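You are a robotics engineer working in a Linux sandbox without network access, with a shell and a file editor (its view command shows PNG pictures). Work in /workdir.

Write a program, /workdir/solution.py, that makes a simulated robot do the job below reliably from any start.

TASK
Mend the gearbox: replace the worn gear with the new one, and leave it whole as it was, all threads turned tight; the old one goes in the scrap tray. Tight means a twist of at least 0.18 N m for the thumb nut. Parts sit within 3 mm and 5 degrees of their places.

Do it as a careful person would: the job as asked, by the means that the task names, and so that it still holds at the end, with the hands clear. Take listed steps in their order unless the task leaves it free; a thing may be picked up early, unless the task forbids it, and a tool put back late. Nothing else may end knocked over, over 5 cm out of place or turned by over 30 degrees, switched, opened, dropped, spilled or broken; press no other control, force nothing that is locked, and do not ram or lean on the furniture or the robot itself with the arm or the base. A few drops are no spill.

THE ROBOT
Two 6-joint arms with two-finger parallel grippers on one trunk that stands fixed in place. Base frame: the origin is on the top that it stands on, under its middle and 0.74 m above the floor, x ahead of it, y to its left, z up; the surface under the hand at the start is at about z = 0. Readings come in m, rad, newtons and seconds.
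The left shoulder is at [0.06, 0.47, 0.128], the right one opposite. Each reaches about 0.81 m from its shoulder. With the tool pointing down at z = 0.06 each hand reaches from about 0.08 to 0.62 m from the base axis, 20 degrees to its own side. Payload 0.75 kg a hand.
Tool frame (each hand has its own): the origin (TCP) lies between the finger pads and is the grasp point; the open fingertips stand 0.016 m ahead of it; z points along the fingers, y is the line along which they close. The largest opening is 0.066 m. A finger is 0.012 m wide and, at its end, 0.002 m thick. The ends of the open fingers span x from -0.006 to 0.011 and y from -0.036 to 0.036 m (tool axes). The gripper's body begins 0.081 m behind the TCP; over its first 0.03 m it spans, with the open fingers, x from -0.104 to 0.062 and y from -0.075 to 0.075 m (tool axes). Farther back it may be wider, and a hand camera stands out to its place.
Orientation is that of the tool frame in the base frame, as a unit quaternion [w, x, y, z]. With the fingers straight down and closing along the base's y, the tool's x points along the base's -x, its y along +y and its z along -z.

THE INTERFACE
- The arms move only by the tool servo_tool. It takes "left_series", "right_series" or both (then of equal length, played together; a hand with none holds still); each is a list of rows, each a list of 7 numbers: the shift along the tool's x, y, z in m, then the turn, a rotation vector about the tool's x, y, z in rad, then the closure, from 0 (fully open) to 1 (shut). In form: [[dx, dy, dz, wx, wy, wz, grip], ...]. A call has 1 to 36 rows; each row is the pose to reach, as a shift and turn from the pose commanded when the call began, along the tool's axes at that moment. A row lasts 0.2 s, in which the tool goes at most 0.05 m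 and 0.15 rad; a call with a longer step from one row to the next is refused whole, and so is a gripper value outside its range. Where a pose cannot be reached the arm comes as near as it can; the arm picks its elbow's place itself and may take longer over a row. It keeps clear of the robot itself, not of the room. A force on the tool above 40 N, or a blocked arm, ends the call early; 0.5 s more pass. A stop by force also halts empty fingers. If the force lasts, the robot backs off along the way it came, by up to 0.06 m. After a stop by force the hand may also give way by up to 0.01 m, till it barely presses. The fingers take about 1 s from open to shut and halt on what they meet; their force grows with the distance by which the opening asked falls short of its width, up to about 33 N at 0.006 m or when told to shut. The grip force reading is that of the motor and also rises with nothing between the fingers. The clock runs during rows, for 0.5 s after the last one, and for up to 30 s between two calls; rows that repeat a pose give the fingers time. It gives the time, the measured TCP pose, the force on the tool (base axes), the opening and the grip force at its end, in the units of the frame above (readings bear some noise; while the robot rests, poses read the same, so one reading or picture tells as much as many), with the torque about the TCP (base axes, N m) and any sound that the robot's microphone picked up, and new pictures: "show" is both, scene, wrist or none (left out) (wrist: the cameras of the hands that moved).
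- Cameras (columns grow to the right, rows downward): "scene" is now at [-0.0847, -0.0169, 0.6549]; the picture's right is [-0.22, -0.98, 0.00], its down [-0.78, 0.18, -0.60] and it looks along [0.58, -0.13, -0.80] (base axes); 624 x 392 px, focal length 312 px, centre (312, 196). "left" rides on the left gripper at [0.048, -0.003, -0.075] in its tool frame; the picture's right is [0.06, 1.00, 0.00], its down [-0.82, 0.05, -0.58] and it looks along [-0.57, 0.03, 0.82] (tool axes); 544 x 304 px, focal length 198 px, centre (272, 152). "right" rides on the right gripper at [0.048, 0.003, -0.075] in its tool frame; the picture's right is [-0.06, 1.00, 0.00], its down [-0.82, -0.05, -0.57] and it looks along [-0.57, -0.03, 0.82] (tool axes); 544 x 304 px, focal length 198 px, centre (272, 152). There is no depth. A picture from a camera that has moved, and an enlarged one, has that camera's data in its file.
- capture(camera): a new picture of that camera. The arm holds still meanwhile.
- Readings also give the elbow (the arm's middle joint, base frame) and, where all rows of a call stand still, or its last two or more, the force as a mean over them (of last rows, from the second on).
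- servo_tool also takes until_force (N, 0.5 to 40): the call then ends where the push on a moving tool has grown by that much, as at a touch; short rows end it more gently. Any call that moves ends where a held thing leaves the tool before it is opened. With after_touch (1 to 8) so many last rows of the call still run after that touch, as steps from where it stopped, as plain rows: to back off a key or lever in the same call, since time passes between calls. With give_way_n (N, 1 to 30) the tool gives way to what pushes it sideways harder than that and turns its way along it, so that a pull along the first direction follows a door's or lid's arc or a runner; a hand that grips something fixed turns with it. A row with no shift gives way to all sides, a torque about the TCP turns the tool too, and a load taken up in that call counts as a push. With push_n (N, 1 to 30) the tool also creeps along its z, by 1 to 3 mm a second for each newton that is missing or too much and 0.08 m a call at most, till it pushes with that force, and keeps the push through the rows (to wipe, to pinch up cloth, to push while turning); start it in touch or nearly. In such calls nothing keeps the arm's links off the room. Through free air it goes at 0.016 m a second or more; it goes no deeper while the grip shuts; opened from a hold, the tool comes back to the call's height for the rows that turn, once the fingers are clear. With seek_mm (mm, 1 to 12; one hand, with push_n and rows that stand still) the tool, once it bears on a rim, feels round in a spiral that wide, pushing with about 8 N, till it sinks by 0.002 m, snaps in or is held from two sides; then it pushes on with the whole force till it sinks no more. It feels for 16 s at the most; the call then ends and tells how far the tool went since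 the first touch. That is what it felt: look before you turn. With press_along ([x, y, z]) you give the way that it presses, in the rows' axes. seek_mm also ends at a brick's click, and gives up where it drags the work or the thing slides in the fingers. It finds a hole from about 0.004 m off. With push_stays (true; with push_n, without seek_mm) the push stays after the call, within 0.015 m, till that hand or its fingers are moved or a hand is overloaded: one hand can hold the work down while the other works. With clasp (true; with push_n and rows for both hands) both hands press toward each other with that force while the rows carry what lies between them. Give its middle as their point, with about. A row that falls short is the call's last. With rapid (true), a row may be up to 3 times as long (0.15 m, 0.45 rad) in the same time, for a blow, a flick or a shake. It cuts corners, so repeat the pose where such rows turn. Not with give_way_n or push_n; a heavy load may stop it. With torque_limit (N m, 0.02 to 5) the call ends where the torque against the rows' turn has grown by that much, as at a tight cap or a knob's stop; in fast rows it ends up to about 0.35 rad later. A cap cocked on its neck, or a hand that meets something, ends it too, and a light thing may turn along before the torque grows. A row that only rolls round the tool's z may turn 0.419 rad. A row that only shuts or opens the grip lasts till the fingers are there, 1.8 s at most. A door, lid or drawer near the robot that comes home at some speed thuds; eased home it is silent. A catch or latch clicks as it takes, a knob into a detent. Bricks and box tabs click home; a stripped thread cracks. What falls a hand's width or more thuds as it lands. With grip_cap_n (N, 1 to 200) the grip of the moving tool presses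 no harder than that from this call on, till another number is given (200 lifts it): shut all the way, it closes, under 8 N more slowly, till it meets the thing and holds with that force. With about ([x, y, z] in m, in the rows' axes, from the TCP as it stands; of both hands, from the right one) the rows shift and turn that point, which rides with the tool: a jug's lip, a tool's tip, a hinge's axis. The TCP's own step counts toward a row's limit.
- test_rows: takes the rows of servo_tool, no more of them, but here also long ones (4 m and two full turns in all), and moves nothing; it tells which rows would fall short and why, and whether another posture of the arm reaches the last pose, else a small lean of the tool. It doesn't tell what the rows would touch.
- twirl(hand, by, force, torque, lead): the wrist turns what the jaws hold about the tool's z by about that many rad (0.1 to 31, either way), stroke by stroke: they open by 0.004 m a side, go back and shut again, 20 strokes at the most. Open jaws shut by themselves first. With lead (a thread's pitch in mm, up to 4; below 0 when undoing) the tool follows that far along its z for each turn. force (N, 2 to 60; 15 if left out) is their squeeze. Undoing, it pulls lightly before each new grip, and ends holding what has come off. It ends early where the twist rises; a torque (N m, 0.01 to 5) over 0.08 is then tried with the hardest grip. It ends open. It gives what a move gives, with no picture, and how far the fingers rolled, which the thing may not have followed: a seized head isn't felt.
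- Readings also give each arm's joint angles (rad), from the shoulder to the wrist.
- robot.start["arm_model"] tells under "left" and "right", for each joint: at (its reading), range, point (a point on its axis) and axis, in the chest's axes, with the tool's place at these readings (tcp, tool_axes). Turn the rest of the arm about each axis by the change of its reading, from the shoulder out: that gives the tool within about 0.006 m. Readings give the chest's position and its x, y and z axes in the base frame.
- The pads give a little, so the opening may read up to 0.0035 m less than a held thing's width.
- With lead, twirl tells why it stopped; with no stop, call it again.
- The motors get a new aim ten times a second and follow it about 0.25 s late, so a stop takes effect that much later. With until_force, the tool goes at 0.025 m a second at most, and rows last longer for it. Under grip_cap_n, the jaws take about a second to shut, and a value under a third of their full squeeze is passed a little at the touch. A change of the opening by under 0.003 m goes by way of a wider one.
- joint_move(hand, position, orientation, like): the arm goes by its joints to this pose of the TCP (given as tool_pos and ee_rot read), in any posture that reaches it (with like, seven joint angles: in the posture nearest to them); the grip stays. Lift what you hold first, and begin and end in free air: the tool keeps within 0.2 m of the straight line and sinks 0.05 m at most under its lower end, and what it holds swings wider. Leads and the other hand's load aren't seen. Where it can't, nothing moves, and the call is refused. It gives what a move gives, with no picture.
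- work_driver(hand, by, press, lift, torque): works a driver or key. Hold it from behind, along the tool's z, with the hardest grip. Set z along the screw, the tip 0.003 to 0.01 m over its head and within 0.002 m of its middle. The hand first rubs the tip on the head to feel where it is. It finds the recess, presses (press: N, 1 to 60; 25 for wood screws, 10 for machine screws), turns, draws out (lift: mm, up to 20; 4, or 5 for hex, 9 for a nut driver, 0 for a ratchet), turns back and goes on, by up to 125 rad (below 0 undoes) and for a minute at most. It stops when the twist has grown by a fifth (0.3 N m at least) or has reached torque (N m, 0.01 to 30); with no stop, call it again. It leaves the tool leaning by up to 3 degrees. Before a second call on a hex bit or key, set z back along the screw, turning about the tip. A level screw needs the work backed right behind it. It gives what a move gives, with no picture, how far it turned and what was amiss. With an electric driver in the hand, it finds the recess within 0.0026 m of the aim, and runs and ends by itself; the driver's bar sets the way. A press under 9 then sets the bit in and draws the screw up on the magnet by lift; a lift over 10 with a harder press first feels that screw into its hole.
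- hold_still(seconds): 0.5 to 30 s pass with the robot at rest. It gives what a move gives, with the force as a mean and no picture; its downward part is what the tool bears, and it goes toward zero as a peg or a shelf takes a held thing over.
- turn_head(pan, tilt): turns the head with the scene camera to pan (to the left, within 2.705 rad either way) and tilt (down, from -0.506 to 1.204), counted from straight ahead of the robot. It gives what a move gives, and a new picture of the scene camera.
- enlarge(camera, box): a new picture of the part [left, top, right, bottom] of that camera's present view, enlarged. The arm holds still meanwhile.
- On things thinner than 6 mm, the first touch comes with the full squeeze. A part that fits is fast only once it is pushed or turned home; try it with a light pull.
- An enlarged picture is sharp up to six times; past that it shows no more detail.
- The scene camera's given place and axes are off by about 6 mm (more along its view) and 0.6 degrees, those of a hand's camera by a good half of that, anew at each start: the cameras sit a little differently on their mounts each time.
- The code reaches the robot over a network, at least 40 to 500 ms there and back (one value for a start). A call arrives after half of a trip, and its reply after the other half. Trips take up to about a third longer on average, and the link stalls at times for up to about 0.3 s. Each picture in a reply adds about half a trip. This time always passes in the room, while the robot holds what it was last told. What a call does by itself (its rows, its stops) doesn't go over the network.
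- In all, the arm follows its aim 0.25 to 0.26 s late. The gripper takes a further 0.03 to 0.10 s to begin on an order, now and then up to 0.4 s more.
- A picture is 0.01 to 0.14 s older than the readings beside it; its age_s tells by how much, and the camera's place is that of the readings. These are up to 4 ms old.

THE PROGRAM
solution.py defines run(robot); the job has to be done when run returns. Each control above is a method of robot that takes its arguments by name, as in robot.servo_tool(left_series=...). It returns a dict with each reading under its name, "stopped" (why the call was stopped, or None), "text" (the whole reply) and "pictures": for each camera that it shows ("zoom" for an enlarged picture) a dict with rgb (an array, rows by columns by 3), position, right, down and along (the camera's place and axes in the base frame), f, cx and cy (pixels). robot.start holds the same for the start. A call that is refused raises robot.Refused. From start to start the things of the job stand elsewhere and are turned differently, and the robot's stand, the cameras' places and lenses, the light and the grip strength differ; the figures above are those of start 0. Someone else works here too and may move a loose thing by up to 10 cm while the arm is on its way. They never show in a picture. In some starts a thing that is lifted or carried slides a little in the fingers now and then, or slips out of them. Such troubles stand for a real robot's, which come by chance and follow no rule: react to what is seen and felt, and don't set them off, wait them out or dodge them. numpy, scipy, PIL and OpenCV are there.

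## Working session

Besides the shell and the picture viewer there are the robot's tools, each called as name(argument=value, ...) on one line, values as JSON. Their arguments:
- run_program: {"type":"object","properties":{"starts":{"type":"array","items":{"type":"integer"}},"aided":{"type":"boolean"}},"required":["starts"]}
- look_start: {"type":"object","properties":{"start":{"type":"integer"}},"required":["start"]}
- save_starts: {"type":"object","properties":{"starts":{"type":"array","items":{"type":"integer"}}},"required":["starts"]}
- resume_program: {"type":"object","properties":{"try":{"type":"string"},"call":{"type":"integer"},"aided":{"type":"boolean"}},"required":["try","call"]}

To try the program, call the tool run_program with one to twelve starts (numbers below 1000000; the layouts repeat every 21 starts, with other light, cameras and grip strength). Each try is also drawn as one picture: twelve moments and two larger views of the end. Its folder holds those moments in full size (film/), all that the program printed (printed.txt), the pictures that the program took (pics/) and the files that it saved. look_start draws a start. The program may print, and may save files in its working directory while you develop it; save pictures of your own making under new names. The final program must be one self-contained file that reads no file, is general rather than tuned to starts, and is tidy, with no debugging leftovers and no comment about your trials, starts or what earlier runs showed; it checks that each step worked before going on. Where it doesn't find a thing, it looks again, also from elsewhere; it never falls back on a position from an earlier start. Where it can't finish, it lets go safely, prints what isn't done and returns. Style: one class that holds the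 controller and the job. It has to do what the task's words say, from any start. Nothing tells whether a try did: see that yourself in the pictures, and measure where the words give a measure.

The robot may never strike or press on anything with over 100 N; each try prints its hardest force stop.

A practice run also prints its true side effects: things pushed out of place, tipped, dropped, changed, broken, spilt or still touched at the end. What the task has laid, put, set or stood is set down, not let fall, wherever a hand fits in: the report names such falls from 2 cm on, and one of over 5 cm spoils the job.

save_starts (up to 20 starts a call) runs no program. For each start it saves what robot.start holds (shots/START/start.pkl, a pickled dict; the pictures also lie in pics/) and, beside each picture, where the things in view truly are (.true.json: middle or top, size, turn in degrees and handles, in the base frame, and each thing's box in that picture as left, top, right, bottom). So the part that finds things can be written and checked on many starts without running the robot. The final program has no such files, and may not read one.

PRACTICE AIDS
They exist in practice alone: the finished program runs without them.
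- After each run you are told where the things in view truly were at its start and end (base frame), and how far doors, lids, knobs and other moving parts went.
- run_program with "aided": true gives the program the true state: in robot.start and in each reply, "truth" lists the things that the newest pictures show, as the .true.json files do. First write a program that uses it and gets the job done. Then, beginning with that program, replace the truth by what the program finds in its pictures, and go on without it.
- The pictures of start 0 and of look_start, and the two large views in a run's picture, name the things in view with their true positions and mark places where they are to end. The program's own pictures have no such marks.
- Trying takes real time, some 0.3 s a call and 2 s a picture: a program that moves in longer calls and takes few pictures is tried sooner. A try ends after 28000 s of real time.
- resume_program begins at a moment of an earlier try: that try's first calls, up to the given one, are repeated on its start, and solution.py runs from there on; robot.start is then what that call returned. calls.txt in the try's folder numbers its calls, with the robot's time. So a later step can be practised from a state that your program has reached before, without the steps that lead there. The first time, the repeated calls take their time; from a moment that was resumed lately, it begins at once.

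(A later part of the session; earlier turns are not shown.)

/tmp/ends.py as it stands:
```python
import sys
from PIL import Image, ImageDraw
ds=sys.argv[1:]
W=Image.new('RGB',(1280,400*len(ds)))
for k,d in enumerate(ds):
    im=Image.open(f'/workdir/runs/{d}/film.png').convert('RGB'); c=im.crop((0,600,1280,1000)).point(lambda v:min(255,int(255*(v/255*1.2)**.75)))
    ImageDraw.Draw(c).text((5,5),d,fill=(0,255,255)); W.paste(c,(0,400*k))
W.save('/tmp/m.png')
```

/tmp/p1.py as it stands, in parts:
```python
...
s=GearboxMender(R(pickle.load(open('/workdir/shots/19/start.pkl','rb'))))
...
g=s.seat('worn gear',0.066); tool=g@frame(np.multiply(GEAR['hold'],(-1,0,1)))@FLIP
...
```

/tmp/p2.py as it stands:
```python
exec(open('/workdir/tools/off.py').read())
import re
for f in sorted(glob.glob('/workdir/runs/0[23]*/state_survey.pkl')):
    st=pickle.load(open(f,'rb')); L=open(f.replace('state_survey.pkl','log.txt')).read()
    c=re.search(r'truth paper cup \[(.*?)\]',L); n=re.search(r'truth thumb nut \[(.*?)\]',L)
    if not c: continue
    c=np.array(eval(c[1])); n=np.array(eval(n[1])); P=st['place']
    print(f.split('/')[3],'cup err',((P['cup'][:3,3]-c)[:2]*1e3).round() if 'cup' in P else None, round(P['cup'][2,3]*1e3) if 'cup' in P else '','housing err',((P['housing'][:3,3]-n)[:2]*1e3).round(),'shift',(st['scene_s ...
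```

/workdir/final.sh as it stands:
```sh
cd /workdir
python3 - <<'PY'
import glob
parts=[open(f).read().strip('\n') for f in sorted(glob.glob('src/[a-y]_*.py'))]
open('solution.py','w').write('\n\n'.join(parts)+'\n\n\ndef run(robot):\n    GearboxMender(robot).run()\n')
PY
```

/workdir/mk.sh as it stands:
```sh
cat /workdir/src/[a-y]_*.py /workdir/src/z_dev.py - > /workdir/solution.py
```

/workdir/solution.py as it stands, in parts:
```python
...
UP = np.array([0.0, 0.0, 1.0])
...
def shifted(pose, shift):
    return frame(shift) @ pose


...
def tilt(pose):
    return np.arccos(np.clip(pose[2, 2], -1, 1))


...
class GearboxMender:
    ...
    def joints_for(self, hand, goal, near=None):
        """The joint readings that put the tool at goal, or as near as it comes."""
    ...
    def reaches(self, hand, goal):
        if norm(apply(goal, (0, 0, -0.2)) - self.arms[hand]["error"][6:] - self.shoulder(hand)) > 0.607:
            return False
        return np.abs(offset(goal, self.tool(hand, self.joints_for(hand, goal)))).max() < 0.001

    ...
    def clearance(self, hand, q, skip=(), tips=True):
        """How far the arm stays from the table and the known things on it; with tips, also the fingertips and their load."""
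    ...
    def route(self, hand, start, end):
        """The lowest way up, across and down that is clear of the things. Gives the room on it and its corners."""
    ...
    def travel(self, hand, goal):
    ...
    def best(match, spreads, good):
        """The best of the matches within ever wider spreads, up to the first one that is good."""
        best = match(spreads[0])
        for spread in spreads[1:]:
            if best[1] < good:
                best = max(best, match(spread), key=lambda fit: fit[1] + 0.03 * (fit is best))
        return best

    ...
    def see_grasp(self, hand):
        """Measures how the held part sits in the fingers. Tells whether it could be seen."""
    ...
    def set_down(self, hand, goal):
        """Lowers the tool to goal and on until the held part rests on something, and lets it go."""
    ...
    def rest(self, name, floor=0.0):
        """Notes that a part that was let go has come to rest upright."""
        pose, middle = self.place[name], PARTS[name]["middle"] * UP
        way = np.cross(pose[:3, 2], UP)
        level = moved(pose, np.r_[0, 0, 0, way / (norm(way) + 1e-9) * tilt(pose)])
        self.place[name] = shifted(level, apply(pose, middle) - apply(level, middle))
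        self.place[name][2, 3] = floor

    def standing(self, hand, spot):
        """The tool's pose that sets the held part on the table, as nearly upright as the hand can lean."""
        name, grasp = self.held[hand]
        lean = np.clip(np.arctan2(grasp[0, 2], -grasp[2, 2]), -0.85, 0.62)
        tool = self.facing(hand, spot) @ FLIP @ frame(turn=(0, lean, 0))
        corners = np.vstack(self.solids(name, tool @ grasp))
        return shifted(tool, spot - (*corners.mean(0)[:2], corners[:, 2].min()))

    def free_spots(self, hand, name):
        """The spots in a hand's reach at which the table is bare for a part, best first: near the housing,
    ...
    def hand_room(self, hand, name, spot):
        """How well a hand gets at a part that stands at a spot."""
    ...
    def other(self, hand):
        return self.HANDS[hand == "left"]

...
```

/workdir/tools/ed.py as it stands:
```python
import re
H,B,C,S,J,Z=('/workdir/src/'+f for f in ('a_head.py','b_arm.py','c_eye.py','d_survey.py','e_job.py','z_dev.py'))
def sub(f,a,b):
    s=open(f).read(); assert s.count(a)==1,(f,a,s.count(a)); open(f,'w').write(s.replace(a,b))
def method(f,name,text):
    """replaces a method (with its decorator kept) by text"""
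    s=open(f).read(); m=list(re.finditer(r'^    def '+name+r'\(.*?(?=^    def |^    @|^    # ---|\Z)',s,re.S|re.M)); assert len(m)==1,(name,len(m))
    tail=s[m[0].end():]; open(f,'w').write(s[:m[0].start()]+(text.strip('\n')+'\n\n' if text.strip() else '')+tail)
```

```bash
cd /workdir && python3 - <<'E'
exec(open('tools/ed.py').read())
method(J,'park','''
    def parking_spots(self, hand, name):
        """The spots at which a hand has room to stand its part, best first; for a part that the other hand
        will need, those where that takes it best."""
        relay, options = hand == "right" or name == "worn gear", []
        for spot in self.free_spots(hand, name):
            goal = self.standing(hand, spot)
            if self.reaches(hand, shifted(goal, 0.05 * UP)):
                room = min(self.clearance(hand, self.joints_for(hand, goal)), 0.019)
                if room > 0.018 and not relay:
                    yield spot
                elif room > 0:
                    merit = min(room + 0.015, self.hand_room(self.other(hand), name, spot)) if relay else room
                    options.append((merit, spot))
        yield from (spot for _, spot in sorted(options, key=lambda option: -option[0]))

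    def park(self, hand):
        """Stands the held part on the table, at the best spot to which there is a free way."""
        name, ways = self.held[hand][0], []
        for spot in self.parking_spots(hand, name):
            above = self.joints_for(hand, shifted(self.standing(hand, spot), 0.015 * UP))
            ways.append((self.route(hand, self.q[hand], above)[0], spot))
            if ways[-1][0] > 0.003 or len(ways) == 25:
                break
        if not ways:
            raise RuntimeError(f"there is no room on the table for the {name}")
        _, spot = max(ways, key=lambda way: round(way[0], 3))
        for height in (0.09, 0.015) if "housing" in self.lost else (0.015,):
            self.travel(hand, shifted(self.standing(hand, spot), height * UP))
        self.see_grasp(hand)
        self.set_down(hand, self.standing(hand, spot))
        if tilt(self.place[name]) > 0.2:
            self.lost[name] = spot
        self.rest(name)
''')
E
sh mk.sh < tools/full.txt; python3 -c "import ast;ast.parse(open('/workdir/solution.py').read())"; grep -h "route" runs/0[34]*_start*/log.txt | awk '$5<=3' | wc -l;  grep -h "route" runs/0[34]*_start*/log.txt | wc -l
```

```text
21
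1529
```

run_program(starts=[5017,19], aided=true)

```text
start 5017: the program ran to its end; ended at 522 s after 376 calls; force stops 0; side effects: none; picture: runs/054_start5017/film.png
truly, at the start (base frame, m): gear middle [0.175, 0.121, 0.013], turned 15.0 degrees; gear cover middle [0.354, 0.085, 0.035], turned 135.0 degrees; thumb nut middle [0.354, 0.085, 0.066], turned 135.0 degrees; scrap tray top [0.584, -0.018, 0.004], turned 132.0 degrees; paper cup middle [0.244, -0.004, 0.056], turned 120.0 degrees; drive housing middle [0.383, 0.055, 0.036], turned 135.0 degrees; leaflet middle [0.174, -0.262, 0.133], turned 129.0 degrees; scrap tray middle [0.584, -0.018, 0.014], turned 132.0 degrees
truly, at the end (base frame, m): gear cover middle [0.354, 0.084, 0.035], turned 135.0 degrees; thumb nut middle [0.354, 0.085, 0.066], turned 103.0 degrees; worn gear middle [0.594, -0.028, 0.017], turned 132.0 degrees; scrap tray top [0.586, -0.019, 0.004], turned 132.0 degrees; leaflet middle [0.174, -0.262, 0.133], turned 129.0 degrees; drive housing middle [0.383, 0.055, 0.036], turned 135.0 degrees
Trying again, as the new gear is not where it was.
The gearbox is mended and tight, and the worn gear lies in the scrap tray.

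start 19: the program ran to its end; ended at 690 s after 383 calls; force stops 0; side effects: none; picture: runs/054_start19/film.png
truly, at the start (base frame, m): gear middle [0.175, 0.121, 0.013], turned 15.0 degrees; gear cover middle [0.354, 0.085, 0.035], turned 135.0 degrees; thumb nut middle [0.354, 0.085, 0.066], turned 135.0 degrees; scrap tray top [0.584, -0.018, 0.004], turned 132.0 degrees; paper cup middle [0.244, -0.004, 0.056], turned 120.0 degrees; drive housing middle [0.383, 0.055, 0.036], turned 135.0 degrees; leaflet middle [0.172, -0.26, 0.133], turned 128.0 degrees; scrap tray middle [0.584, -0.018, 0.014], turned 132.0 degrees
truly, at the end (base frame, m): gear cover middle [0.354, 0.085, 0.035], turned 135.0 degrees; thumb nut middle [0.354, 0.085, 0.066], turned 68.0 degrees; worn gear middle [0.592, -0.034, 0.017], turned 131.0 degrees; scrap tray top [0.585, -0.018, 0.004], turned 132.0 degrees; leaflet middle [0.172, -0.26, 0.133], turned 128.0 degrees; drive housing middle [0.383, 0.055, 0.036], turned 135.0 degrees
Trying again, as the new gear is not where it was.
The gearbox is mended and tight, and the worn gear lies in the scrap tray.
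```

```bash
cd /workdir; for r in 5017 19; do echo == $r; sed -n '/STEP take_out thumb/,/STEP put_in new/p; /STEP scrap/,$p' runs/054_start$r/log.txt | grep -E "TROUBLE|STEP|route|best_grasp|STOP|tray_pose" | cut -c1-110 | head -50; done; grep -E "roll" runs/054_start5017/log.txt | grep -v best | tail -4 | cut -c1-170
```

```text
== 5017
#75 t129 STEP take_out thumb nut
#76 t130    route left 18 top 113 to [324.52 113.32 105.12]
#78 t132    best_grasp left thumb nut part tilt 0 rel 0 tool tilt 0 roll 16 4
#78 t132    route left 23 top 118 to [357.87  90.22 102.9 ]
#86 t138    route left 20 top 108 to [171.79 202.48  32.84]
#86 t138    route left 20 top 108 to [171.79 202.48  32.84]
#92 t148 STEP take_out cover
#93 t149    route left 17 top 105 to [324.75 113.05 105.19]
#95 t152    best_grasp left cover part tilt 0 rel 0 tool tilt 0 roll 12 0
#95 t152    route left 19 top 107 to [357.38  90.81  77.  ]
#106 t162    route left 18 top 124 to [325.05 272.7   59.44]
#106 t162    route left 18 top 124 to [325.05 272.7   59.44]
#112 t171 STEP take_out double gear
#113 t172    route left 21 top 106 to [324.11 113.3  105.7 ]
#115 t175    best_grasp left double gear part tilt 0 rel 0 tool tilt 0 roll 12 -1
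#115 t175    route left 22 top 110 to [358.56  89.91  80.35]
#125 t186    route left 18 top 130 to [116.21 102.59  55.09]
#125 t186    route left 18 top 130 to [116.21 102.59  55.09]
#131 t196 STEP take_out worn gear
#132 t197    route left 24 top 107 to [323.47 113.97 106.59]
#134 t200    best_grasp left worn gear part tilt 0 rel 0 tool tilt 0 roll 13 -2
#134 t200    route left 1000 top 100 to [332.21 112.22  67.65]
#144 t211    route left 18 top 110 to [228.27  89.41  44.41]
#144 t211    route left 18 top 110 to [228.27  89.41  44.41]
#150 t220 STEP put_in new gear
#349 t480 STEP scrap worn gear
#349 t480    route left 25 top 240 to [390.1 408.9 240. ]
#354 t485    tray_pose left 24 37
#354 t485    tray_pose right -11 41
#355 t489    best_grasp left worn gear part tilt 0 rel 0 tool tilt 0 roll 0 0
#355 t489    route left 18 top 242 to [226.54  95.28  79.  ]
#358 t495    best_grasp left worn gear part tilt 0 rel 0 tool tilt 0 roll 0 2
#358 t495    route left 1000 top 74 to [231.62  86.33  51.36]
#365 t502    tray_pose left 24 37
#365 t502    route left 19 top 106 to [579.26  -1.92  81.38]
#368 t508    tray_pose left 24 37
#368 t508    route left 1000 top 82 to [575.87 -12.28  81.62]
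#375 t516    route left 36 top 240 to [390.1 408.9 240. ]
== 19
#71 t153 STEP take_out thumb nut
#72 t154    route left 19 top 115 to [323.86 111.68 105.49]
#74 t156    best_grasp left thumb nut part tilt 0 rel 0 tool tilt 0 roll 17 4
#74 t156    route left 23 top 119 to [357.89  90.23 103.9 ]
#84 t169    route left 20 top 108 to [143.7  188.99  33.04]
#84 t169    route left 20 top 108 to [143.7  188.99  33.04]
#90 t181 STEP take_out cover
#91 t182    route left 18 top 105 to [323.95 112.29 105.27]
#93 t185    best_grasp left cover part tilt 0 rel 0 tool tilt 0 roll 13 0
#93 t185    route left 19 top 107 to [357.25  91.22  77.27]
#111 t210    route left 18 top 127 to [312.36 271.72  60.22]
#111 t210    route left 18 top 127 to [312.36 271.72  60.22]
#117 t222 STEP take_out double gear
#118 t224    route left 22 top 106 to [323.93 112.86 105.51]
#120 t227    best_grasp left double gear part tilt 0 rel 0 tool tilt 0 roll 13 -1
#120 t227    route left 22 top 111 to [357.79  90.65  80.76]
#128 t240    route left 32 top 146 to [396.77 173.31  55.52]
#128 t240    route left 32 top 146 to [396.77 173.31  55.52]
#134 t251 STEP take_out worn gear
#135 t252    route left 22 top 106 to [322.6  113.19 106.4 ]
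#137 t254    best_grasp left worn gear part tilt 0 rel 0 tool tilt 0 roll 14 -2
#137 t254    route left 1000 top 107 to [331.93 112.12  67.45]
#145 t267    route left 18 top 388 to [102.09  32.97  42.7 ]
#145 t267    route left 18 top 388 to [102.09  32.97  42.7 ]
#152 t288 STEP put_in new gear
#354 t625 STEP scrap worn gear
#354 t625    route left 25 top 240 to [390.  408.9 240. ]
#359 t630    tray_pose left 24 37
#359 t630    tray_pose right -12 41
#360 t636    best_grasp left worn gear part tilt 0 rel 0 tool tilt 0 roll 0 15
#360 t636    route left 27 top 242 to [102.33  40.43  79.  ]
#363 t645    best_grasp left worn gear part tilt 0 rel 0 tool tilt 0 roll 0 15
#363 t645    route left 1000 top 71 to [104.73  30.21  50.85]
#371 t656    tray_pose left 24 37
#371 t656    route left 22 top 313 to [573.63  -6.8   81.38]
#375 t671    tray_pose left 24 37
#375 t671    route left 1000 top 82 to [575.81 -14.25  81.55]
#382 t682    route left 40 top 240 to [390.  408.9 240. ]
#326 t452    roll -2.9 -2.89 gap 0.0247 F [0.3, 0.5, 0.4] T [0.15, -0.04, 0.1] at [ 1.25 -0.05 77.83]
#333 t465    roll -2.9 -0.447 gap 0.0249 F [-0.9, 1.4, -0.7] T [-0.09, 0.02, -0.22] at [ 0.58 -0.49 77.04]
#344 t475    roll 1.44 1.455 gap 0.0248 F [-0.6, 0.1, 0.5] T [0.08, 0.06, 0.3] at [ 0.7  -0.61 77.36]
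#345 t476    roll 1.4 1.4 gap 0.0248 F [0.4, -0.7, 1.5] T [0.24, 0.09, 0.34] at [ 0.65 -0.53 77.36]
```

```bash
cd /workdir && sh final.sh && awk 'length>125' solution.py; cp solution.py /tmp/final_v4.py; rm -rf /tmp/src_v10; cp -r src /tmp/src_v10
sed -n '1,/^s.q/p' /tmp/p1.py > /tmp/p2.py; cat >> /tmp/p2.py <<'E'
real=s.parking_spots
s.parking_spots=lambda h,n:[np.array([-.052,.09,0]),np.array([-.038,.132,0]),*real(h,n)]
s.travel=lambda h,g:print('goes to',(g[:3,3]*1e3).round(),'room',round(s.route(h,s.q[h],s.joints_for(h,g))[0]*1e3))
s.see_grasp=lambda h:True
def sd(h,g): s.place['worn gear']=g@s.held[h][1]
s.set_down=sd; s.park('left')
E
python3 /tmp/p2.py
```

```text
goes to [102. 158.  44.] room 19
```

run_program(starts=[6004,6008,6007,6011,6012,6014,6018,6003])

```text
start 6004: the program ran to its end; ended at 647 s after 363 calls; force stops 0; side effects: none; picture: runs/055_start6004/film.png
truly, at the start (base frame, m): gear middle [0.175, 0.121, 0.013], turned 15.0 degrees; gear cover middle [0.354, 0.085, 0.035], turned 135.0 degrees; thumb nut middle [0.354, 0.085, 0.066], turned 135.0 degrees; scrap tray top [0.584, -0.018, 0.004], turned 132.0 degrees; paper cup middle [0.244, -0.004, 0.056], turned 120.0 degrees; leaflet middle [0.178, -0.259, 0.133], turned 130.0 degrees; drive housing middle [0.383, 0.055, 0.036], turned 135.0 degrees; scrap tray middle [0.584, -0.018, 0.014], turned 132.0 degrees
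truly, at the end (base frame, m): gear cover middle [0.354, 0.085, 0.035], turned 136.0 degrees; thumb nut middle [0.353, 0.085, 0.066], turned 72.0 degrees; worn gear middle [0.583, -0.02, 0.017], turned 130.0 degrees; scrap tray top [0.584, -0.018, 0.004], turned 132.0 degrees; leaflet middle [0.178, -0.259, 0.133], turned 130.0 degrees; drive housing middle [0.383, 0.056, 0.036], turned 135.0 degrees
The gearbox is mended and tight, and the worn gear lies in the scrap tray.

start 6008: the program ran to its end; ended at 815 s after 548 calls; force stops 0; side effects: none; picture: runs/055_start6008/film.png
truly, at the start (base frame, m): gear middle [0.242, 0.105, 0.021], turned -134.0 degrees; gear cover middle [0.389, -0.021, 0.035], turned 135.0 degrees; thumb nut middle [0.389, -0.021, 0.066], turned 135.0 degrees; scrap tray top [0.507, -0.256, 0.004], turned 106.0 degrees; leaflet middle [0.261, -0.163, 0.166], turned 88.0 degrees; paper cup middle [0.408, -0.193, 0.037], turned -176.0 degrees; drive housing middle [0.419, -0.05, 0.036], turned 135.0 degrees; scrap tray middle [0.507, -0.256, 0.014], turned 106.0 degrees
truly, at the end (base frame, m): gear cover middle [0.39, -0.022, 0.035], turned 133.0 degrees; thumb nut middle [0.39, -0.022, 0.066], turned 58.0 degrees; worn gear middle [0.515, -0.253, 0.017], turned 19.0 degrees; scrap tray top [0.507, -0.256, 0.004], turned 106.0 degrees; paper cup middle [0.408, -0.193, 0.037], turned -176.0 degrees; scrap tray middle [0.507, -0.256, 0.014], turned 106.0 degrees; leaflet middle [0.231, -0.153, 0.138], turned 94.0 degrees
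Trying again, as the new gear has to be gripped anew.
Trying again, as the thumb nut is not where it was.
The gearbox is mended and tight, and the worn gear lies in the scrap tray.

start 6007: the simulator could not run this start; take another

start 6011: the program ran to its end; ended at 676 s after 382 calls; force stops 0; side effects: none; picture: runs/055_start6011/film.png
truly, at the start (base frame, m): gear middle [0.26, 0.136, 0.018], turned -54.0 degrees; gear cover middle [0.389, 0.049, 0.035], turned 135.0 degrees; thumb nut middle [0.389, 0.049, 0.066], turned 135.0 degrees; scrap tray top [0.634, -0.072, 0.004], turned 152.0 degrees; paper cup middle [0.279, -0.039, 0.056], turned 120.0 degrees; leaflet middle [0.171, -0.228, 0.133], turned 133.0 degrees; drive housing middle [0.418, 0.02, 0.036], turned 135.0 degrees; scrap tray middle [0.634, -0.072, 0.014], turned 152.0 degrees
truly, at the end (base frame, m): brass pinion middle [0.413, 0.026, 0.039], turned 135.0 degrees; gear cover middle [0.389, 0.051, 0.035], turned 135.0 degrees; thumb nut middle [0.389, 0.05, 0.066], turned 59.0 degrees; worn gear middle [0.636, -0.058, 0.017], turned 115.0 degrees; scrap tray top [0.635, -0.072, 0.004], turned 151.0 degrees; leaflet middle [0.171, -0.228, 0.133], turned 133.0 degrees
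The gearbox is mended and tight, and the worn gear lies in the scrap tray.

start 6012: the simulator could not run this start; take another

start 6014: the program ran to its end; ended at 607 s after 418 calls; force stops 0; side effects: none; picture: runs/055_start6014/film.png
truly, at the start (base frame, m): gear middle [0.14, 0.229, 0.013], turned 21.0 degrees; gear cover middle [0.318, 0.049, 0.035], turned 135.0 degrees; thumb nut middle [0.318, 0.049, 0.066], turned 135.0 degrees; scrap tray top [0.489, -0.131, 0.004], turned 157.0 degrees; drive housing middle [0.348, 0.02, 0.036], turned 135.0 degrees; paper cup middle [0.209, -0.039, 0.056], turned 120.0 degrees; scrap tray middle [0.489, -0.131, 0.014], turned 157.0 degrees; leaflet middle [0.123, -0.272, 0.133], turned 142.0 degrees
truly, at the end (base frame, m): gear cover middle [0.318, 0.049, 0.035], turned 135.0 degrees; thumb nut middle [0.318, 0.05, 0.066], turned 66.0 degrees; worn gear middle [0.498, -0.128, 0.017], turned 40.0 degrees; scrap tray top [0.49, -0.13, 0.004], turned 157.0 degrees; leaflet middle [0.124, -0.268, 0.133], turned 142.0 degrees; scrap tray middle [0.49, -0.13, 0.014], turned 157.0 degrees
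The gearbox is mended and tight, and the worn gear lies in the scrap tray.

start 6018: the program ran to its end; ended at 540 s after 394 calls; force stops 0; side effects: none; picture: runs/055_start6018/film.png
truly, at the start (base frame, m): gear middle [0.25, 0.139, 0.013], turned -128.0 degrees; gear cover middle [0.389, 0.049, 0.035], turned 135.0 degrees; thumb nut middle [0.389, 0.049, 0.066], turned 135.0 degrees; scrap tray top [0.583, -0.138, 0.004], turned 121.0 degrees; paper cup middle [0.279, -0.039, 0.056], turned 120.0 degrees; leaflet middle [0.243, -0.26, 0.133], turned 137.0 degrees; drive housing middle [0.418, 0.02, 0.036], turned 135.0 degrees; scrap tray middle [0.583, -0.138, 0.014], turned 121.0 degrees
truly, at the end (base frame, m): gear middle [0.365, 0.074, 0.031], turned 167.0 degrees; gear cover middle [0.389, 0.05, 0.035], turned 135.0 degrees; thumb nut middle [0.389, 0.05, 0.066], turned 68.0 degrees; worn gear middle [0.597, -0.135, 0.017], turned 17.0 degrees; scrap tray top [0.584, -0.138, 0.004], turned 121.0 degrees; leaflet middle [0.243, -0.26, 0.133], turned 137.0 degrees
The gearbox is mended and tight, and the worn gear lies in the scrap tray.

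start 6003: the program ran to its end; ended at 747 s after 411 calls; force stops 0; side effects: none; picture: runs/055_start6003/film.png
truly, at the start (base frame, m): gear middle [0.45, 0.109, 0.013], turned 11.0 degrees; gear cover middle [0.354, 0.085, 0.035], turned 135.0 degrees; thumb nut middle [0.354, 0.085, 0.066], turned 135.0 degrees; scrap tray top [0.498, -0.127, 0.004], turned 167.0 degrees; paper cup middle [0.244, -0.004, 0.056], turned 120.0 degrees; leaflet middle [0.183, -0.268, 0.133], turned 145.0 degrees; drive housing middle [0.383, 0.055, 0.036], turned 135.0 degrees; scrap tray middle [0.498, -0.127, 0.014], turned 167.0 degrees
truly, at the end (base frame, m): brass pinion middle [0.378, 0.061, 0.039], turned 135.0 degrees; gear middle [0.329, 0.109, 0.031], turned 22.0 degrees; blue double gear middle [0.354, 0.085, 0.036], turned 135.0 degrees; gear cover middle [0.353, 0.085, 0.035], turned 135.0 degrees; thumb nut middle [0.353, 0.085, 0.066], turned 70.0 degrees; worn gear middle [0.503, -0.122, 0.017], turned 47.0 degrees; scrap tray top [0.498, -0.127, 0.004], turned 167.0 degrees; leaflet middle [0.183, -0.268, 0.133], turned 145.0 degrees; drive housing middle [0.383, 0.056, 0.036], turned 135.0 degrees
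Trying again, as the new gear is not where it was.
The gearbox is mended and tight, and the worn gear lies in the scrap tray.
```

```bash
cd /workdir; cmp solution.py /tmp/final_v4.py && echo same; ls runs | tail -20; python3 /tmp/ends.py 055_start6004 055_start6008 055_start6011; cp /tmp/m.png /tmp/m1.png; python3 /tmp/ends.py 055_start6014 055_start6018 055_start6003; cp /tmp/m.png /tmp/m2.png; for s in 7001 7002 7003 7004 7005 7006 7007 7008 7009 7010 7011 7012 7013 7014 7015 7016 7017 7018 7019 7020 7021; do echo -n "$s:$((s%21)) "; done
```

```text
same
052_start107
052_start128
052_start4001
052_start4011
053_start5001
053_start5002
053_start5005
053_start5008
053_start5011
053_start5012
053_start5015
053_start5017
054_start19
054_start5017
055_start6003
055_start6004
055_start6008
055_start6011
055_start6014
055_start6018
7001:8 7002:9 7003:10 7004:11 7005:12 7006:13 7007:14 7008:15 7009:16 7010:17 7011:18 7012:19 7013:20 7014:0 7015:1 7016:2 7017:3 7018:4 7019:5 7020:6 7021:7 
```

View /tmp/m1.png

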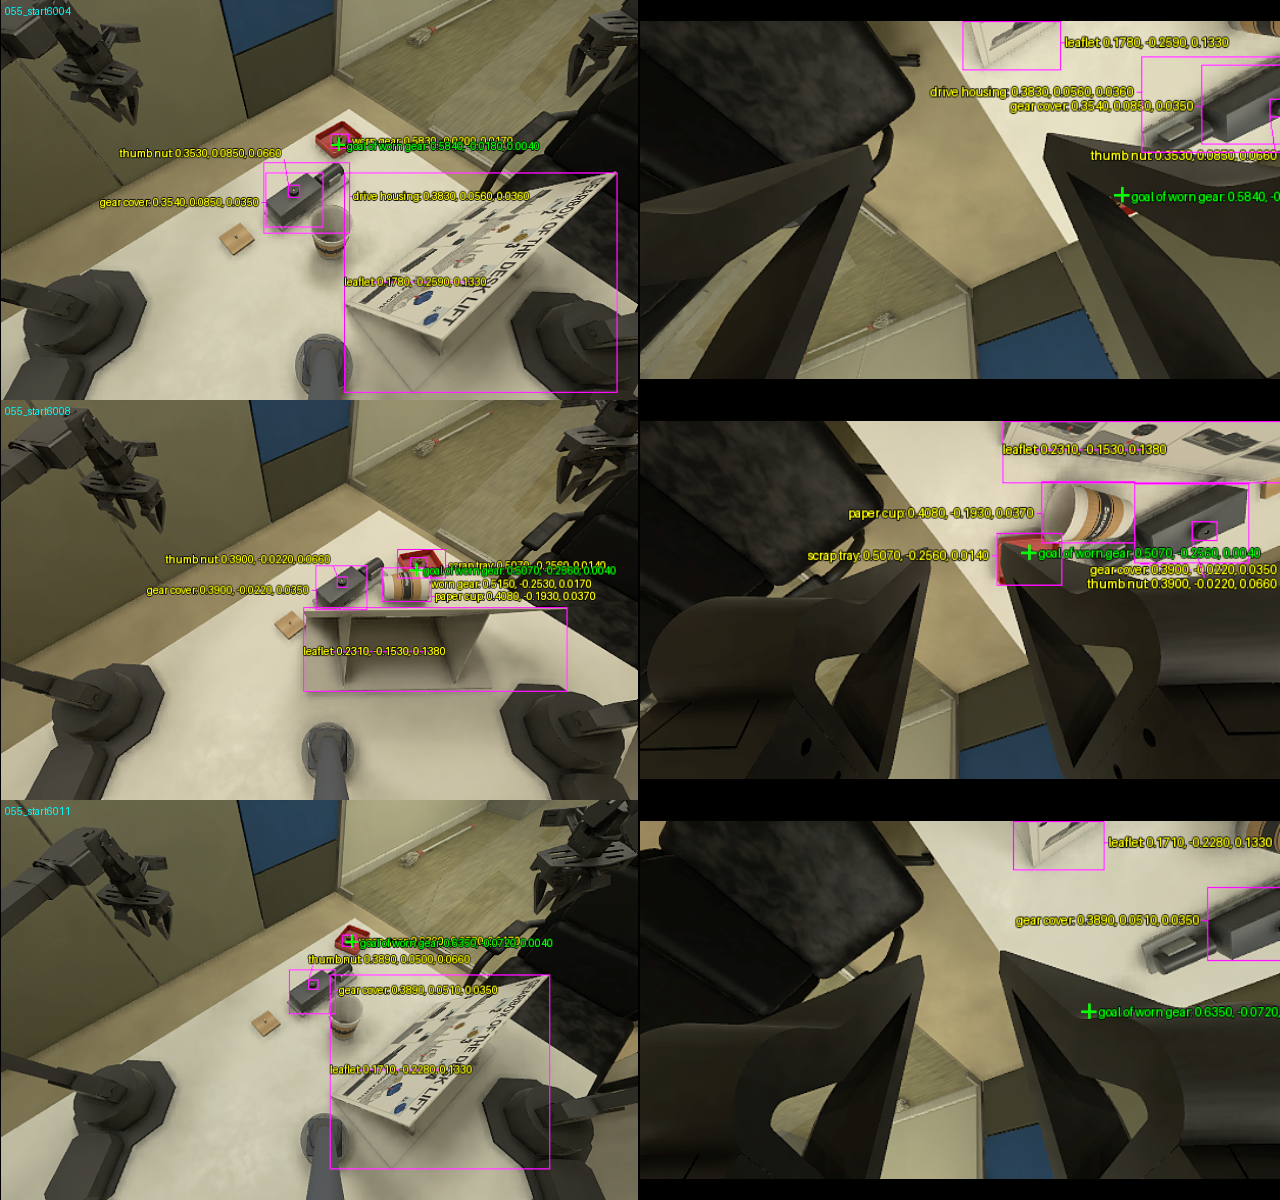

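View /tmp/m2.png

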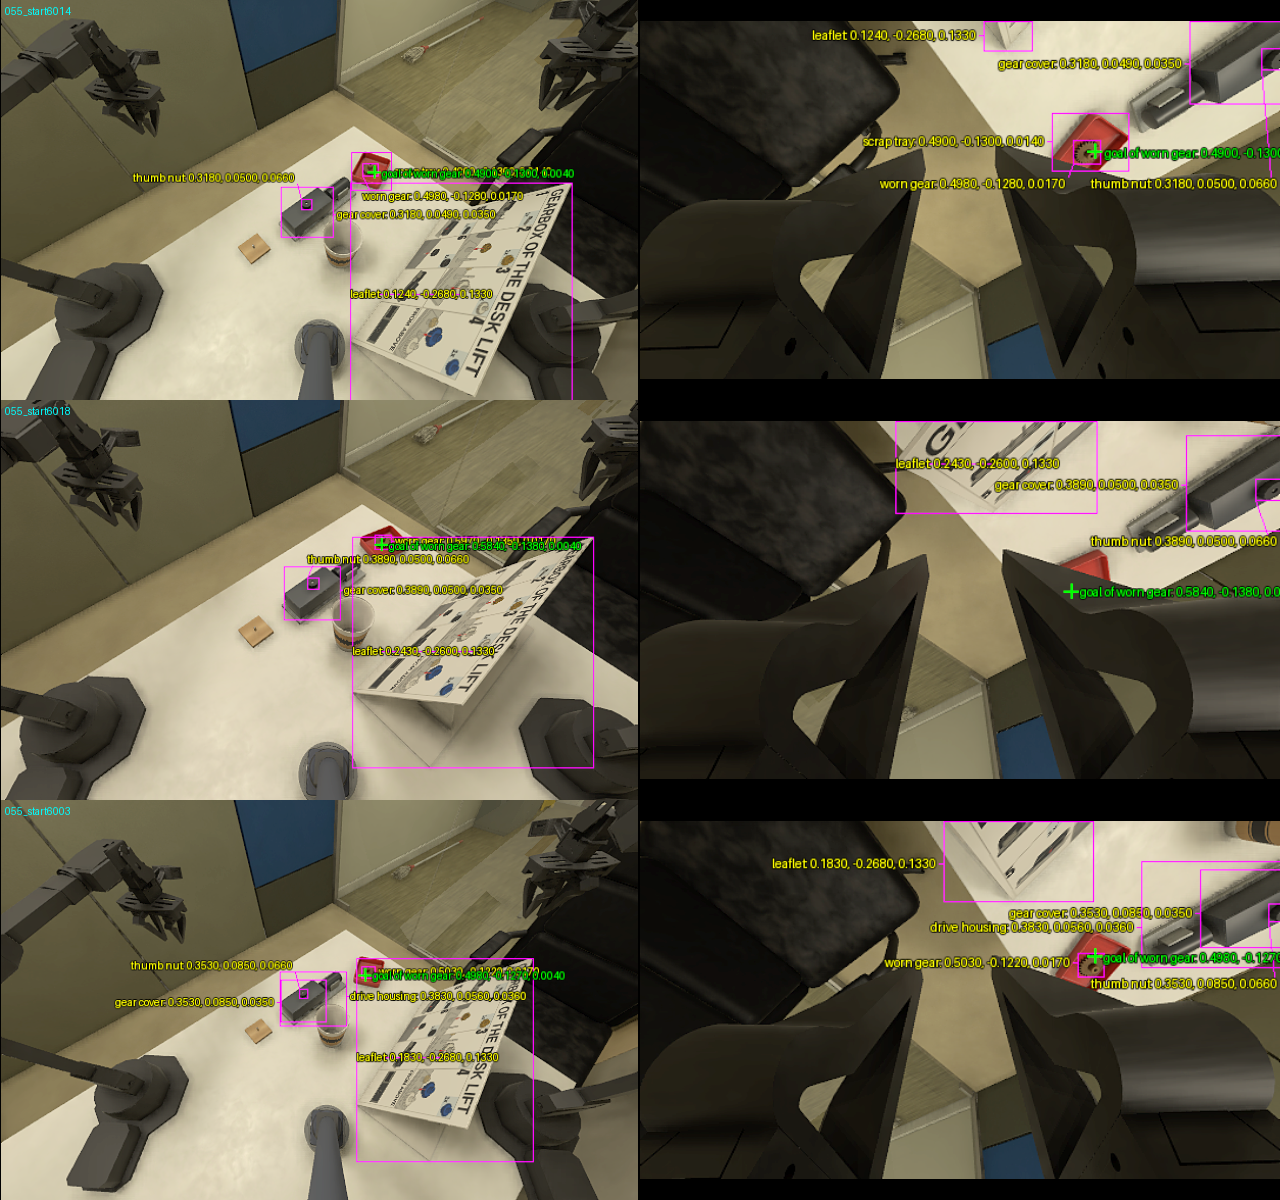

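```bash
cd /workdir; ls runs/055_start6008 runs/055_start6008/film; cat runs/055_start6008/printed.txt | tail -30; ls runs/055_start6008/pics | head -5
```

```text
runs/055_start6008:
calls.txt
film
film.png
pics
printed.txt
solution.py

runs/055_start6008/film:
00_0s.png
01_50s.png
02_87s.png
03_114s.png
04_160s.png
05_225s.png
06_323s.png
07_420s.png
08_547s.png
09_631s.png
10_738s.png
11_815s.png
Trying again, as the new gear has to be gripped anew.
Trying again, as the thumb nut is not where it was.
The gearbox is mended and tight, and the worn gear lies in the scrap tray.
000_left.json
000_left.png
000_right.json
000_right.png
000_scene.json
```

View /workdir/runs/055_start6008/film.png

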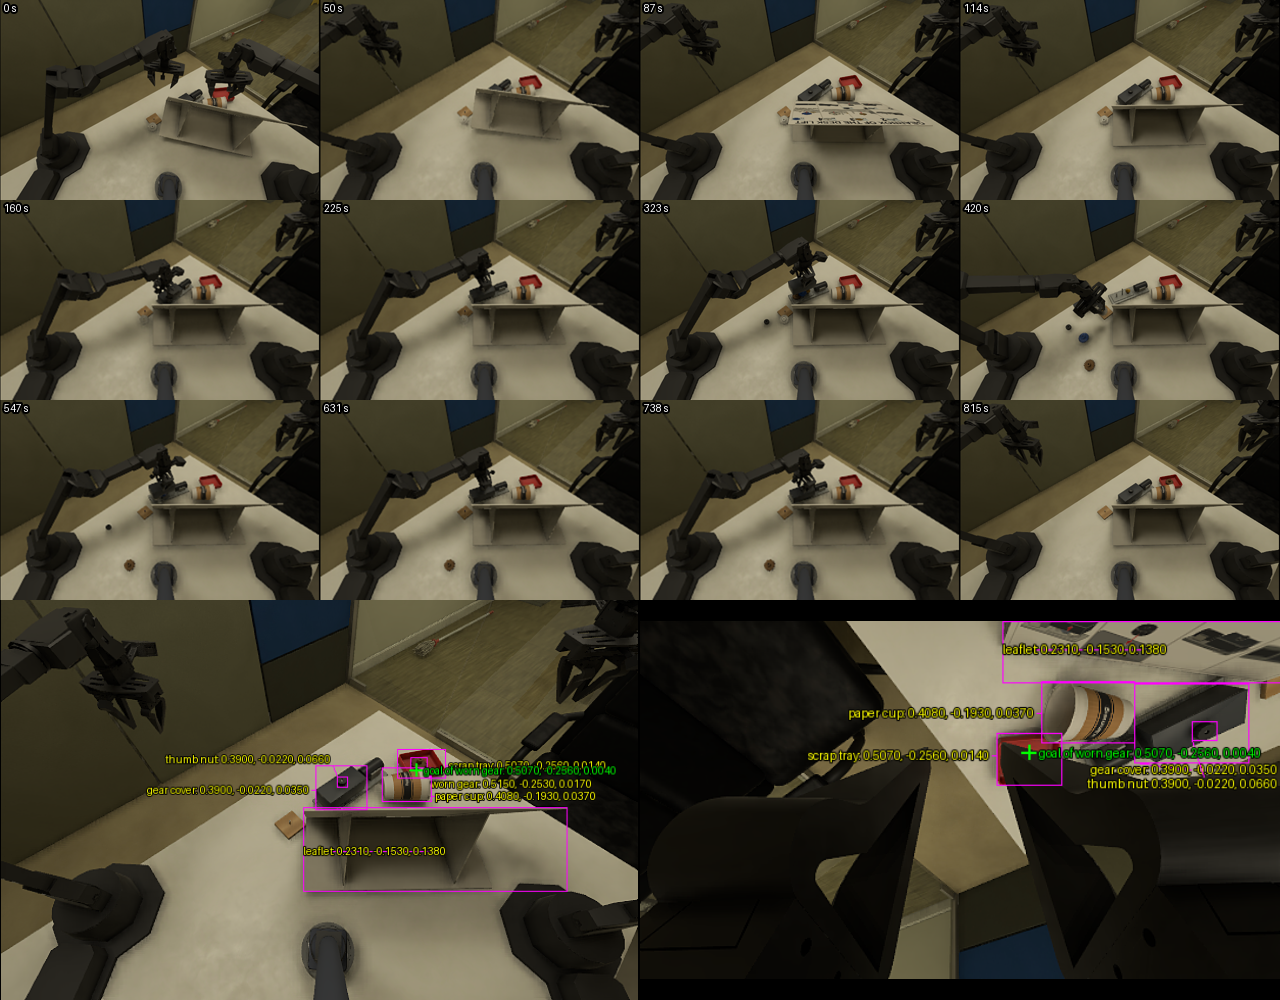

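run_program(starts=[7018,7015,7020,7021,7002,7008,7009])

```text
start 7018: the program ran to its end; ended at 759 s after 522 calls; force stops 0; side effects: none; picture: runs/056_start7018/film.png
truly, at the start (base frame, m): gear middle [0.341, 0.113, 0.02], turned -165.0 degrees; gear cover middle [0.424, -0.057, 0.035], turned 135.0 degrees; thumb nut middle [0.424, -0.057, 0.066], turned 135.0 degrees; scrap tray top [0.593, -0.263, 0.004], turned 159.0 degrees; leaflet middle [0.257, -0.383, 0.133], turned 137.0 degrees; paper cup middle [0.315, -0.145, 0.056], turned 120.0 degrees; drive housing middle [0.454, -0.086, 0.036], turned 135.0 degrees; scrap tray middle [0.593, -0.263, 0.014], turned 159.0 degrees
truly, at the end (base frame, m): brass pinion middle [0.445, -0.071, 0.039], turned 137.0 degrees; gear middle [0.395, -0.025, 0.031], turned -158.0 degrees; gear cover middle [0.421, -0.048, 0.035], turned 137.0 degrees; thumb nut middle [0.421, -0.048, 0.066], turned 72.0 degrees; worn gear middle [0.592, -0.258, 0.017], turned 46.0 degrees; scrap tray top [0.595, -0.262, 0.004], turned 159.0 degrees; leaflet middle [0.257, -0.383, 0.133], turned 137.0 degrees; paper cup middle [0.312, -0.152, 0.056], turned 120.0 degrees; scrap tray middle [0.595, -0.262, 0.014], turned 159.0 degrees
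The gearbox is mended and tight, and the worn gear lies in the scrap tray.

start 7015: the program ran to its end; ended at 743 s after 473 calls; force stops 0; side effects: none; picture: runs/056_start7015/film.png
truly, at the start (base frame, m): gear middle [0.449, 0.08, 0.013], turned -31.0 degrees; gear cover middle [0.389, -0.021, 0.035], turned 135.0 degrees; thumb nut middle [0.389, -0.021, 0.066], turned 135.0 degrees; scrap tray top [0.545, -0.232, 0.004], turned 124.0 degrees; paper cup middle [0.279, -0.11, 0.056], turned 120.0 degrees; leaflet middle [0.224, -0.347, 0.133], turned 135.0 degrees; drive housing middle [0.418, -0.051, 0.036], turned 135.0 degrees; scrap tray middle [0.545, -0.232, 0.014], turned 124.0 degrees
truly, at the end (base frame, m): brass pinion middle [0.411, -0.044, 0.039], turned 135.0 degrees; gear middle [0.363, 0.004, 0.031], turned -29.0 degrees; gear cover middle [0.387, -0.021, 0.035], turned 135.0 degrees; thumb nut middle [0.387, -0.02, 0.066], turned 59.0 degrees; worn gear middle [0.551, -0.23, 0.017], turned 46.0 degrees; scrap tray top [0.547, -0.232, 0.004], turned 124.0 degrees; leaflet middle [0.224, -0.347, 0.133], turned 135.0 degrees; scrap tray middle [0.547, -0.232, 0.014], turned 124.0 degrees; paper cup middle [0.279, -0.11, 0.056], turned 120.0 degrees
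The gearbox is mended and tight, and the worn gear lies in the scrap tray.

start 7020: the simulator could not run this start; take another

start 7021: the program ran to its end; ended at 772 s after 524 calls; force stops 0; side effects: none; picture: runs/056_start7021/film.png
truly, at the start (base frame, m): gear middle [0.203, 0.096, 0.013], turned 57.0 degrees; gear cover middle [0.389, -0.021, 0.035], turned 135.0 degrees; thumb nut middle [0.389, -0.021, 0.066], turned 135.0 degrees; scrap tray top [0.452, -0.248, 0.004], turned 147.0 degrees; leaflet middle [0.162, -0.226, 0.133], turned 135.0 degrees; paper cup middle [0.279, -0.11, 0.056], turned 120.0 degrees; drive housing middle [0.418, -0.051, 0.036], turned 135.0 degrees; scrap tray middle [0.452, -0.248, 0.014], turned 147.0 degrees
truly, at the end (base frame, m): gear cover middle [0.387, -0.02, 0.035], turned 135.0 degrees; thumb nut middle [0.387, -0.02, 0.066], turned 58.0 degrees; worn gear middle [0.455, -0.243, 0.017], turned 55.0 degrees; scrap tray top [0.452, -0.247, 0.004], turned 147.0 degrees; scrap tray middle [0.452, -0.247, 0.014], turned 147.0 degrees; leaflet middle [0.162, -0.226, 0.133], turned 135.0 degrees; paper cup middle [0.279, -0.11, 0.056], turned 120.0 degrees
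Trying again, as the worn gear is not where it was.
The gearbox is mended and tight, and the worn gear lies in the scrap tray.

start 7002: the program ran to its end; ended at 620 s after 456 calls; force stops 0; side effects: none; picture: runs/056_start7002/film.png
truly, at the start (base frame, m): gear middle [0.455, 0.046, 0.013], turned -18.0 degrees; gear cover middle [0.389, -0.021, 0.035], turned 135.0 degrees; thumb nut middle [0.389, -0.021, 0.066], turned 135.0 degrees; scrap tray top [0.529, -0.252, 0.004], turned 161.0 degrees; paper cup middle [0.279, -0.11, 0.056], turned 120.0 degrees; leaflet middle [0.147, -0.242, 0.133], turned 135.0 degrees; drive housing middle [0.418, -0.051, 0.036], turned 135.0 degrees; scrap tray middle [0.529, -0.252, 0.014], turned 161.0 degrees
truly, at the end (base frame, m): brass pinion middle [0.409, -0.043, 0.039], turned 135.0 degrees; gear cover middle [0.385, -0.019, 0.035], turned 135.0 degrees; thumb nut middle [0.385, -0.019, 0.066], turned 56.0 degrees; worn gear middle [0.533, -0.252, 0.017], turned 45.0 degrees; scrap tray top [0.529, -0.252, 0.004], turned 161.0 degrees; leaflet middle [0.147, -0.242, 0.133], turned 135.0 degrees; scrap tray middle [0.529, -0.252, 0.014], turned 161.0 degrees; paper cup middle [0.279, -0.11, 0.056], turned 120.0 degrees
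The gearbox is mended and tight, and the worn gear lies in the scrap tray.

start 7008: the simulator could not run this start; take another

start 7009: the program ran to its end; ended at 615 s after 430 calls; force stops 0; side effects: none; picture: runs/056_start7009/film.png
truly, at the start (base frame, m): gear middle [0.392, 0.107, 0.013], turned -46.0 degrees; gear cover middle [0.354, 0.014, 0.035], turned 135.0 degrees; thumb nut middle [0.354, 0.014, 0.066], turned 135.0 degrees; scrap tray top [0.579, -0.145, 0.004], turned 162.0 degrees; paper cup middle [0.244, -0.074, 0.056], turned 120.0 degrees; drive housing middle [0.383, -0.015, 0.036], turned 135.0 degrees; leaflet middle [0.129, -0.266, 0.133], turned 139.0 degrees; scrap tray middle [0.579, -0.145, 0.014], turned 162.0 degrees
truly, at the end (base frame, m): brass pinion middle [0.377, -0.009, 0.039], turned 135.0 degrees; gear middle [0.329, 0.04, 0.031], turned -46.0 degrees; blue double gear middle [0.353, 0.015, 0.036], turned 135.0 degrees; gear cover middle [0.353, 0.015, 0.035], turned 135.0 degrees; thumb nut middle [0.353, 0.015, 0.066], turned 74.0 degrees; worn gear middle [0.578, -0.148, 0.017], turned 49.0 degrees; scrap tray top [0.581, -0.144, 0.004], turned 162.0 degrees; leaflet middle [0.129, -0.266, 0.133], turned 139.0 degrees
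Trying again, as the cover has left the fingers.
The gearbox is mended and tight, and the worn gear lies in the scrap tray.
```

```bash
cd /workdir; cmp solution.py /tmp/final_v4.py && echo same; ls runs | tail -8; python3 /tmp/ends.py 056_start7018 056_start7015 056_start7021; cp /tmp/m.png /tmp/m1.png; python3 /tmp/ends.py 056_start7002 056_start7009; cp /tmp/m.png /tmp/m2.png; for d in runs/055_* runs/056_*; do echo "== $d"; cat $d/printed.txt 2>/dev/null; done
```

```text
same
055_start6011
055_start6014
055_start6018
056_start7002
056_start7009
056_start7015
056_start7018
056_start7021
== runs/055_start6003
Trying again, as the new gear is not where it was.
The gearbox is mended and tight, and the worn gear lies in the scrap tray.
== runs/055_start6004
The gearbox is mended and tight, and the worn gear lies in the scrap tray.
== runs/055_start6008
Trying again, as the new gear has to be gripped anew.
Trying again, as the thumb nut is not where it was.
The gearbox is mended and tight, and the worn gear lies in the scrap tray.
== runs/055_start6011
The gearbox is mended and tight, and the worn gear lies in the scrap tray.
== runs/055_start6014
The gearbox is mended and tight, and the worn gear lies in the scrap tray.
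== runs/055_start6018
The gearbox is mended and tight, and the worn gear lies in the scrap tray.
== runs/056_start7002
The gearbox is mended and tight, and the worn gear lies in the scrap tray.
== runs/056_start7009
Trying again, as the cover has left the fingers.
The gearbox is mended and tight, and the worn gear lies in the scrap tray.
== runs/056_start7015
The gearbox is mended and tight, and the worn gear lies in the scrap tray.
== runs/056_start7018
The gearbox is mended and tight, and the worn gear lies in the scrap tray.
== runs/056_start7021
Trying again, as the worn gear is not where it was.
The gearbox is mended and tight, and the worn gear lies in the scrap tray.
```

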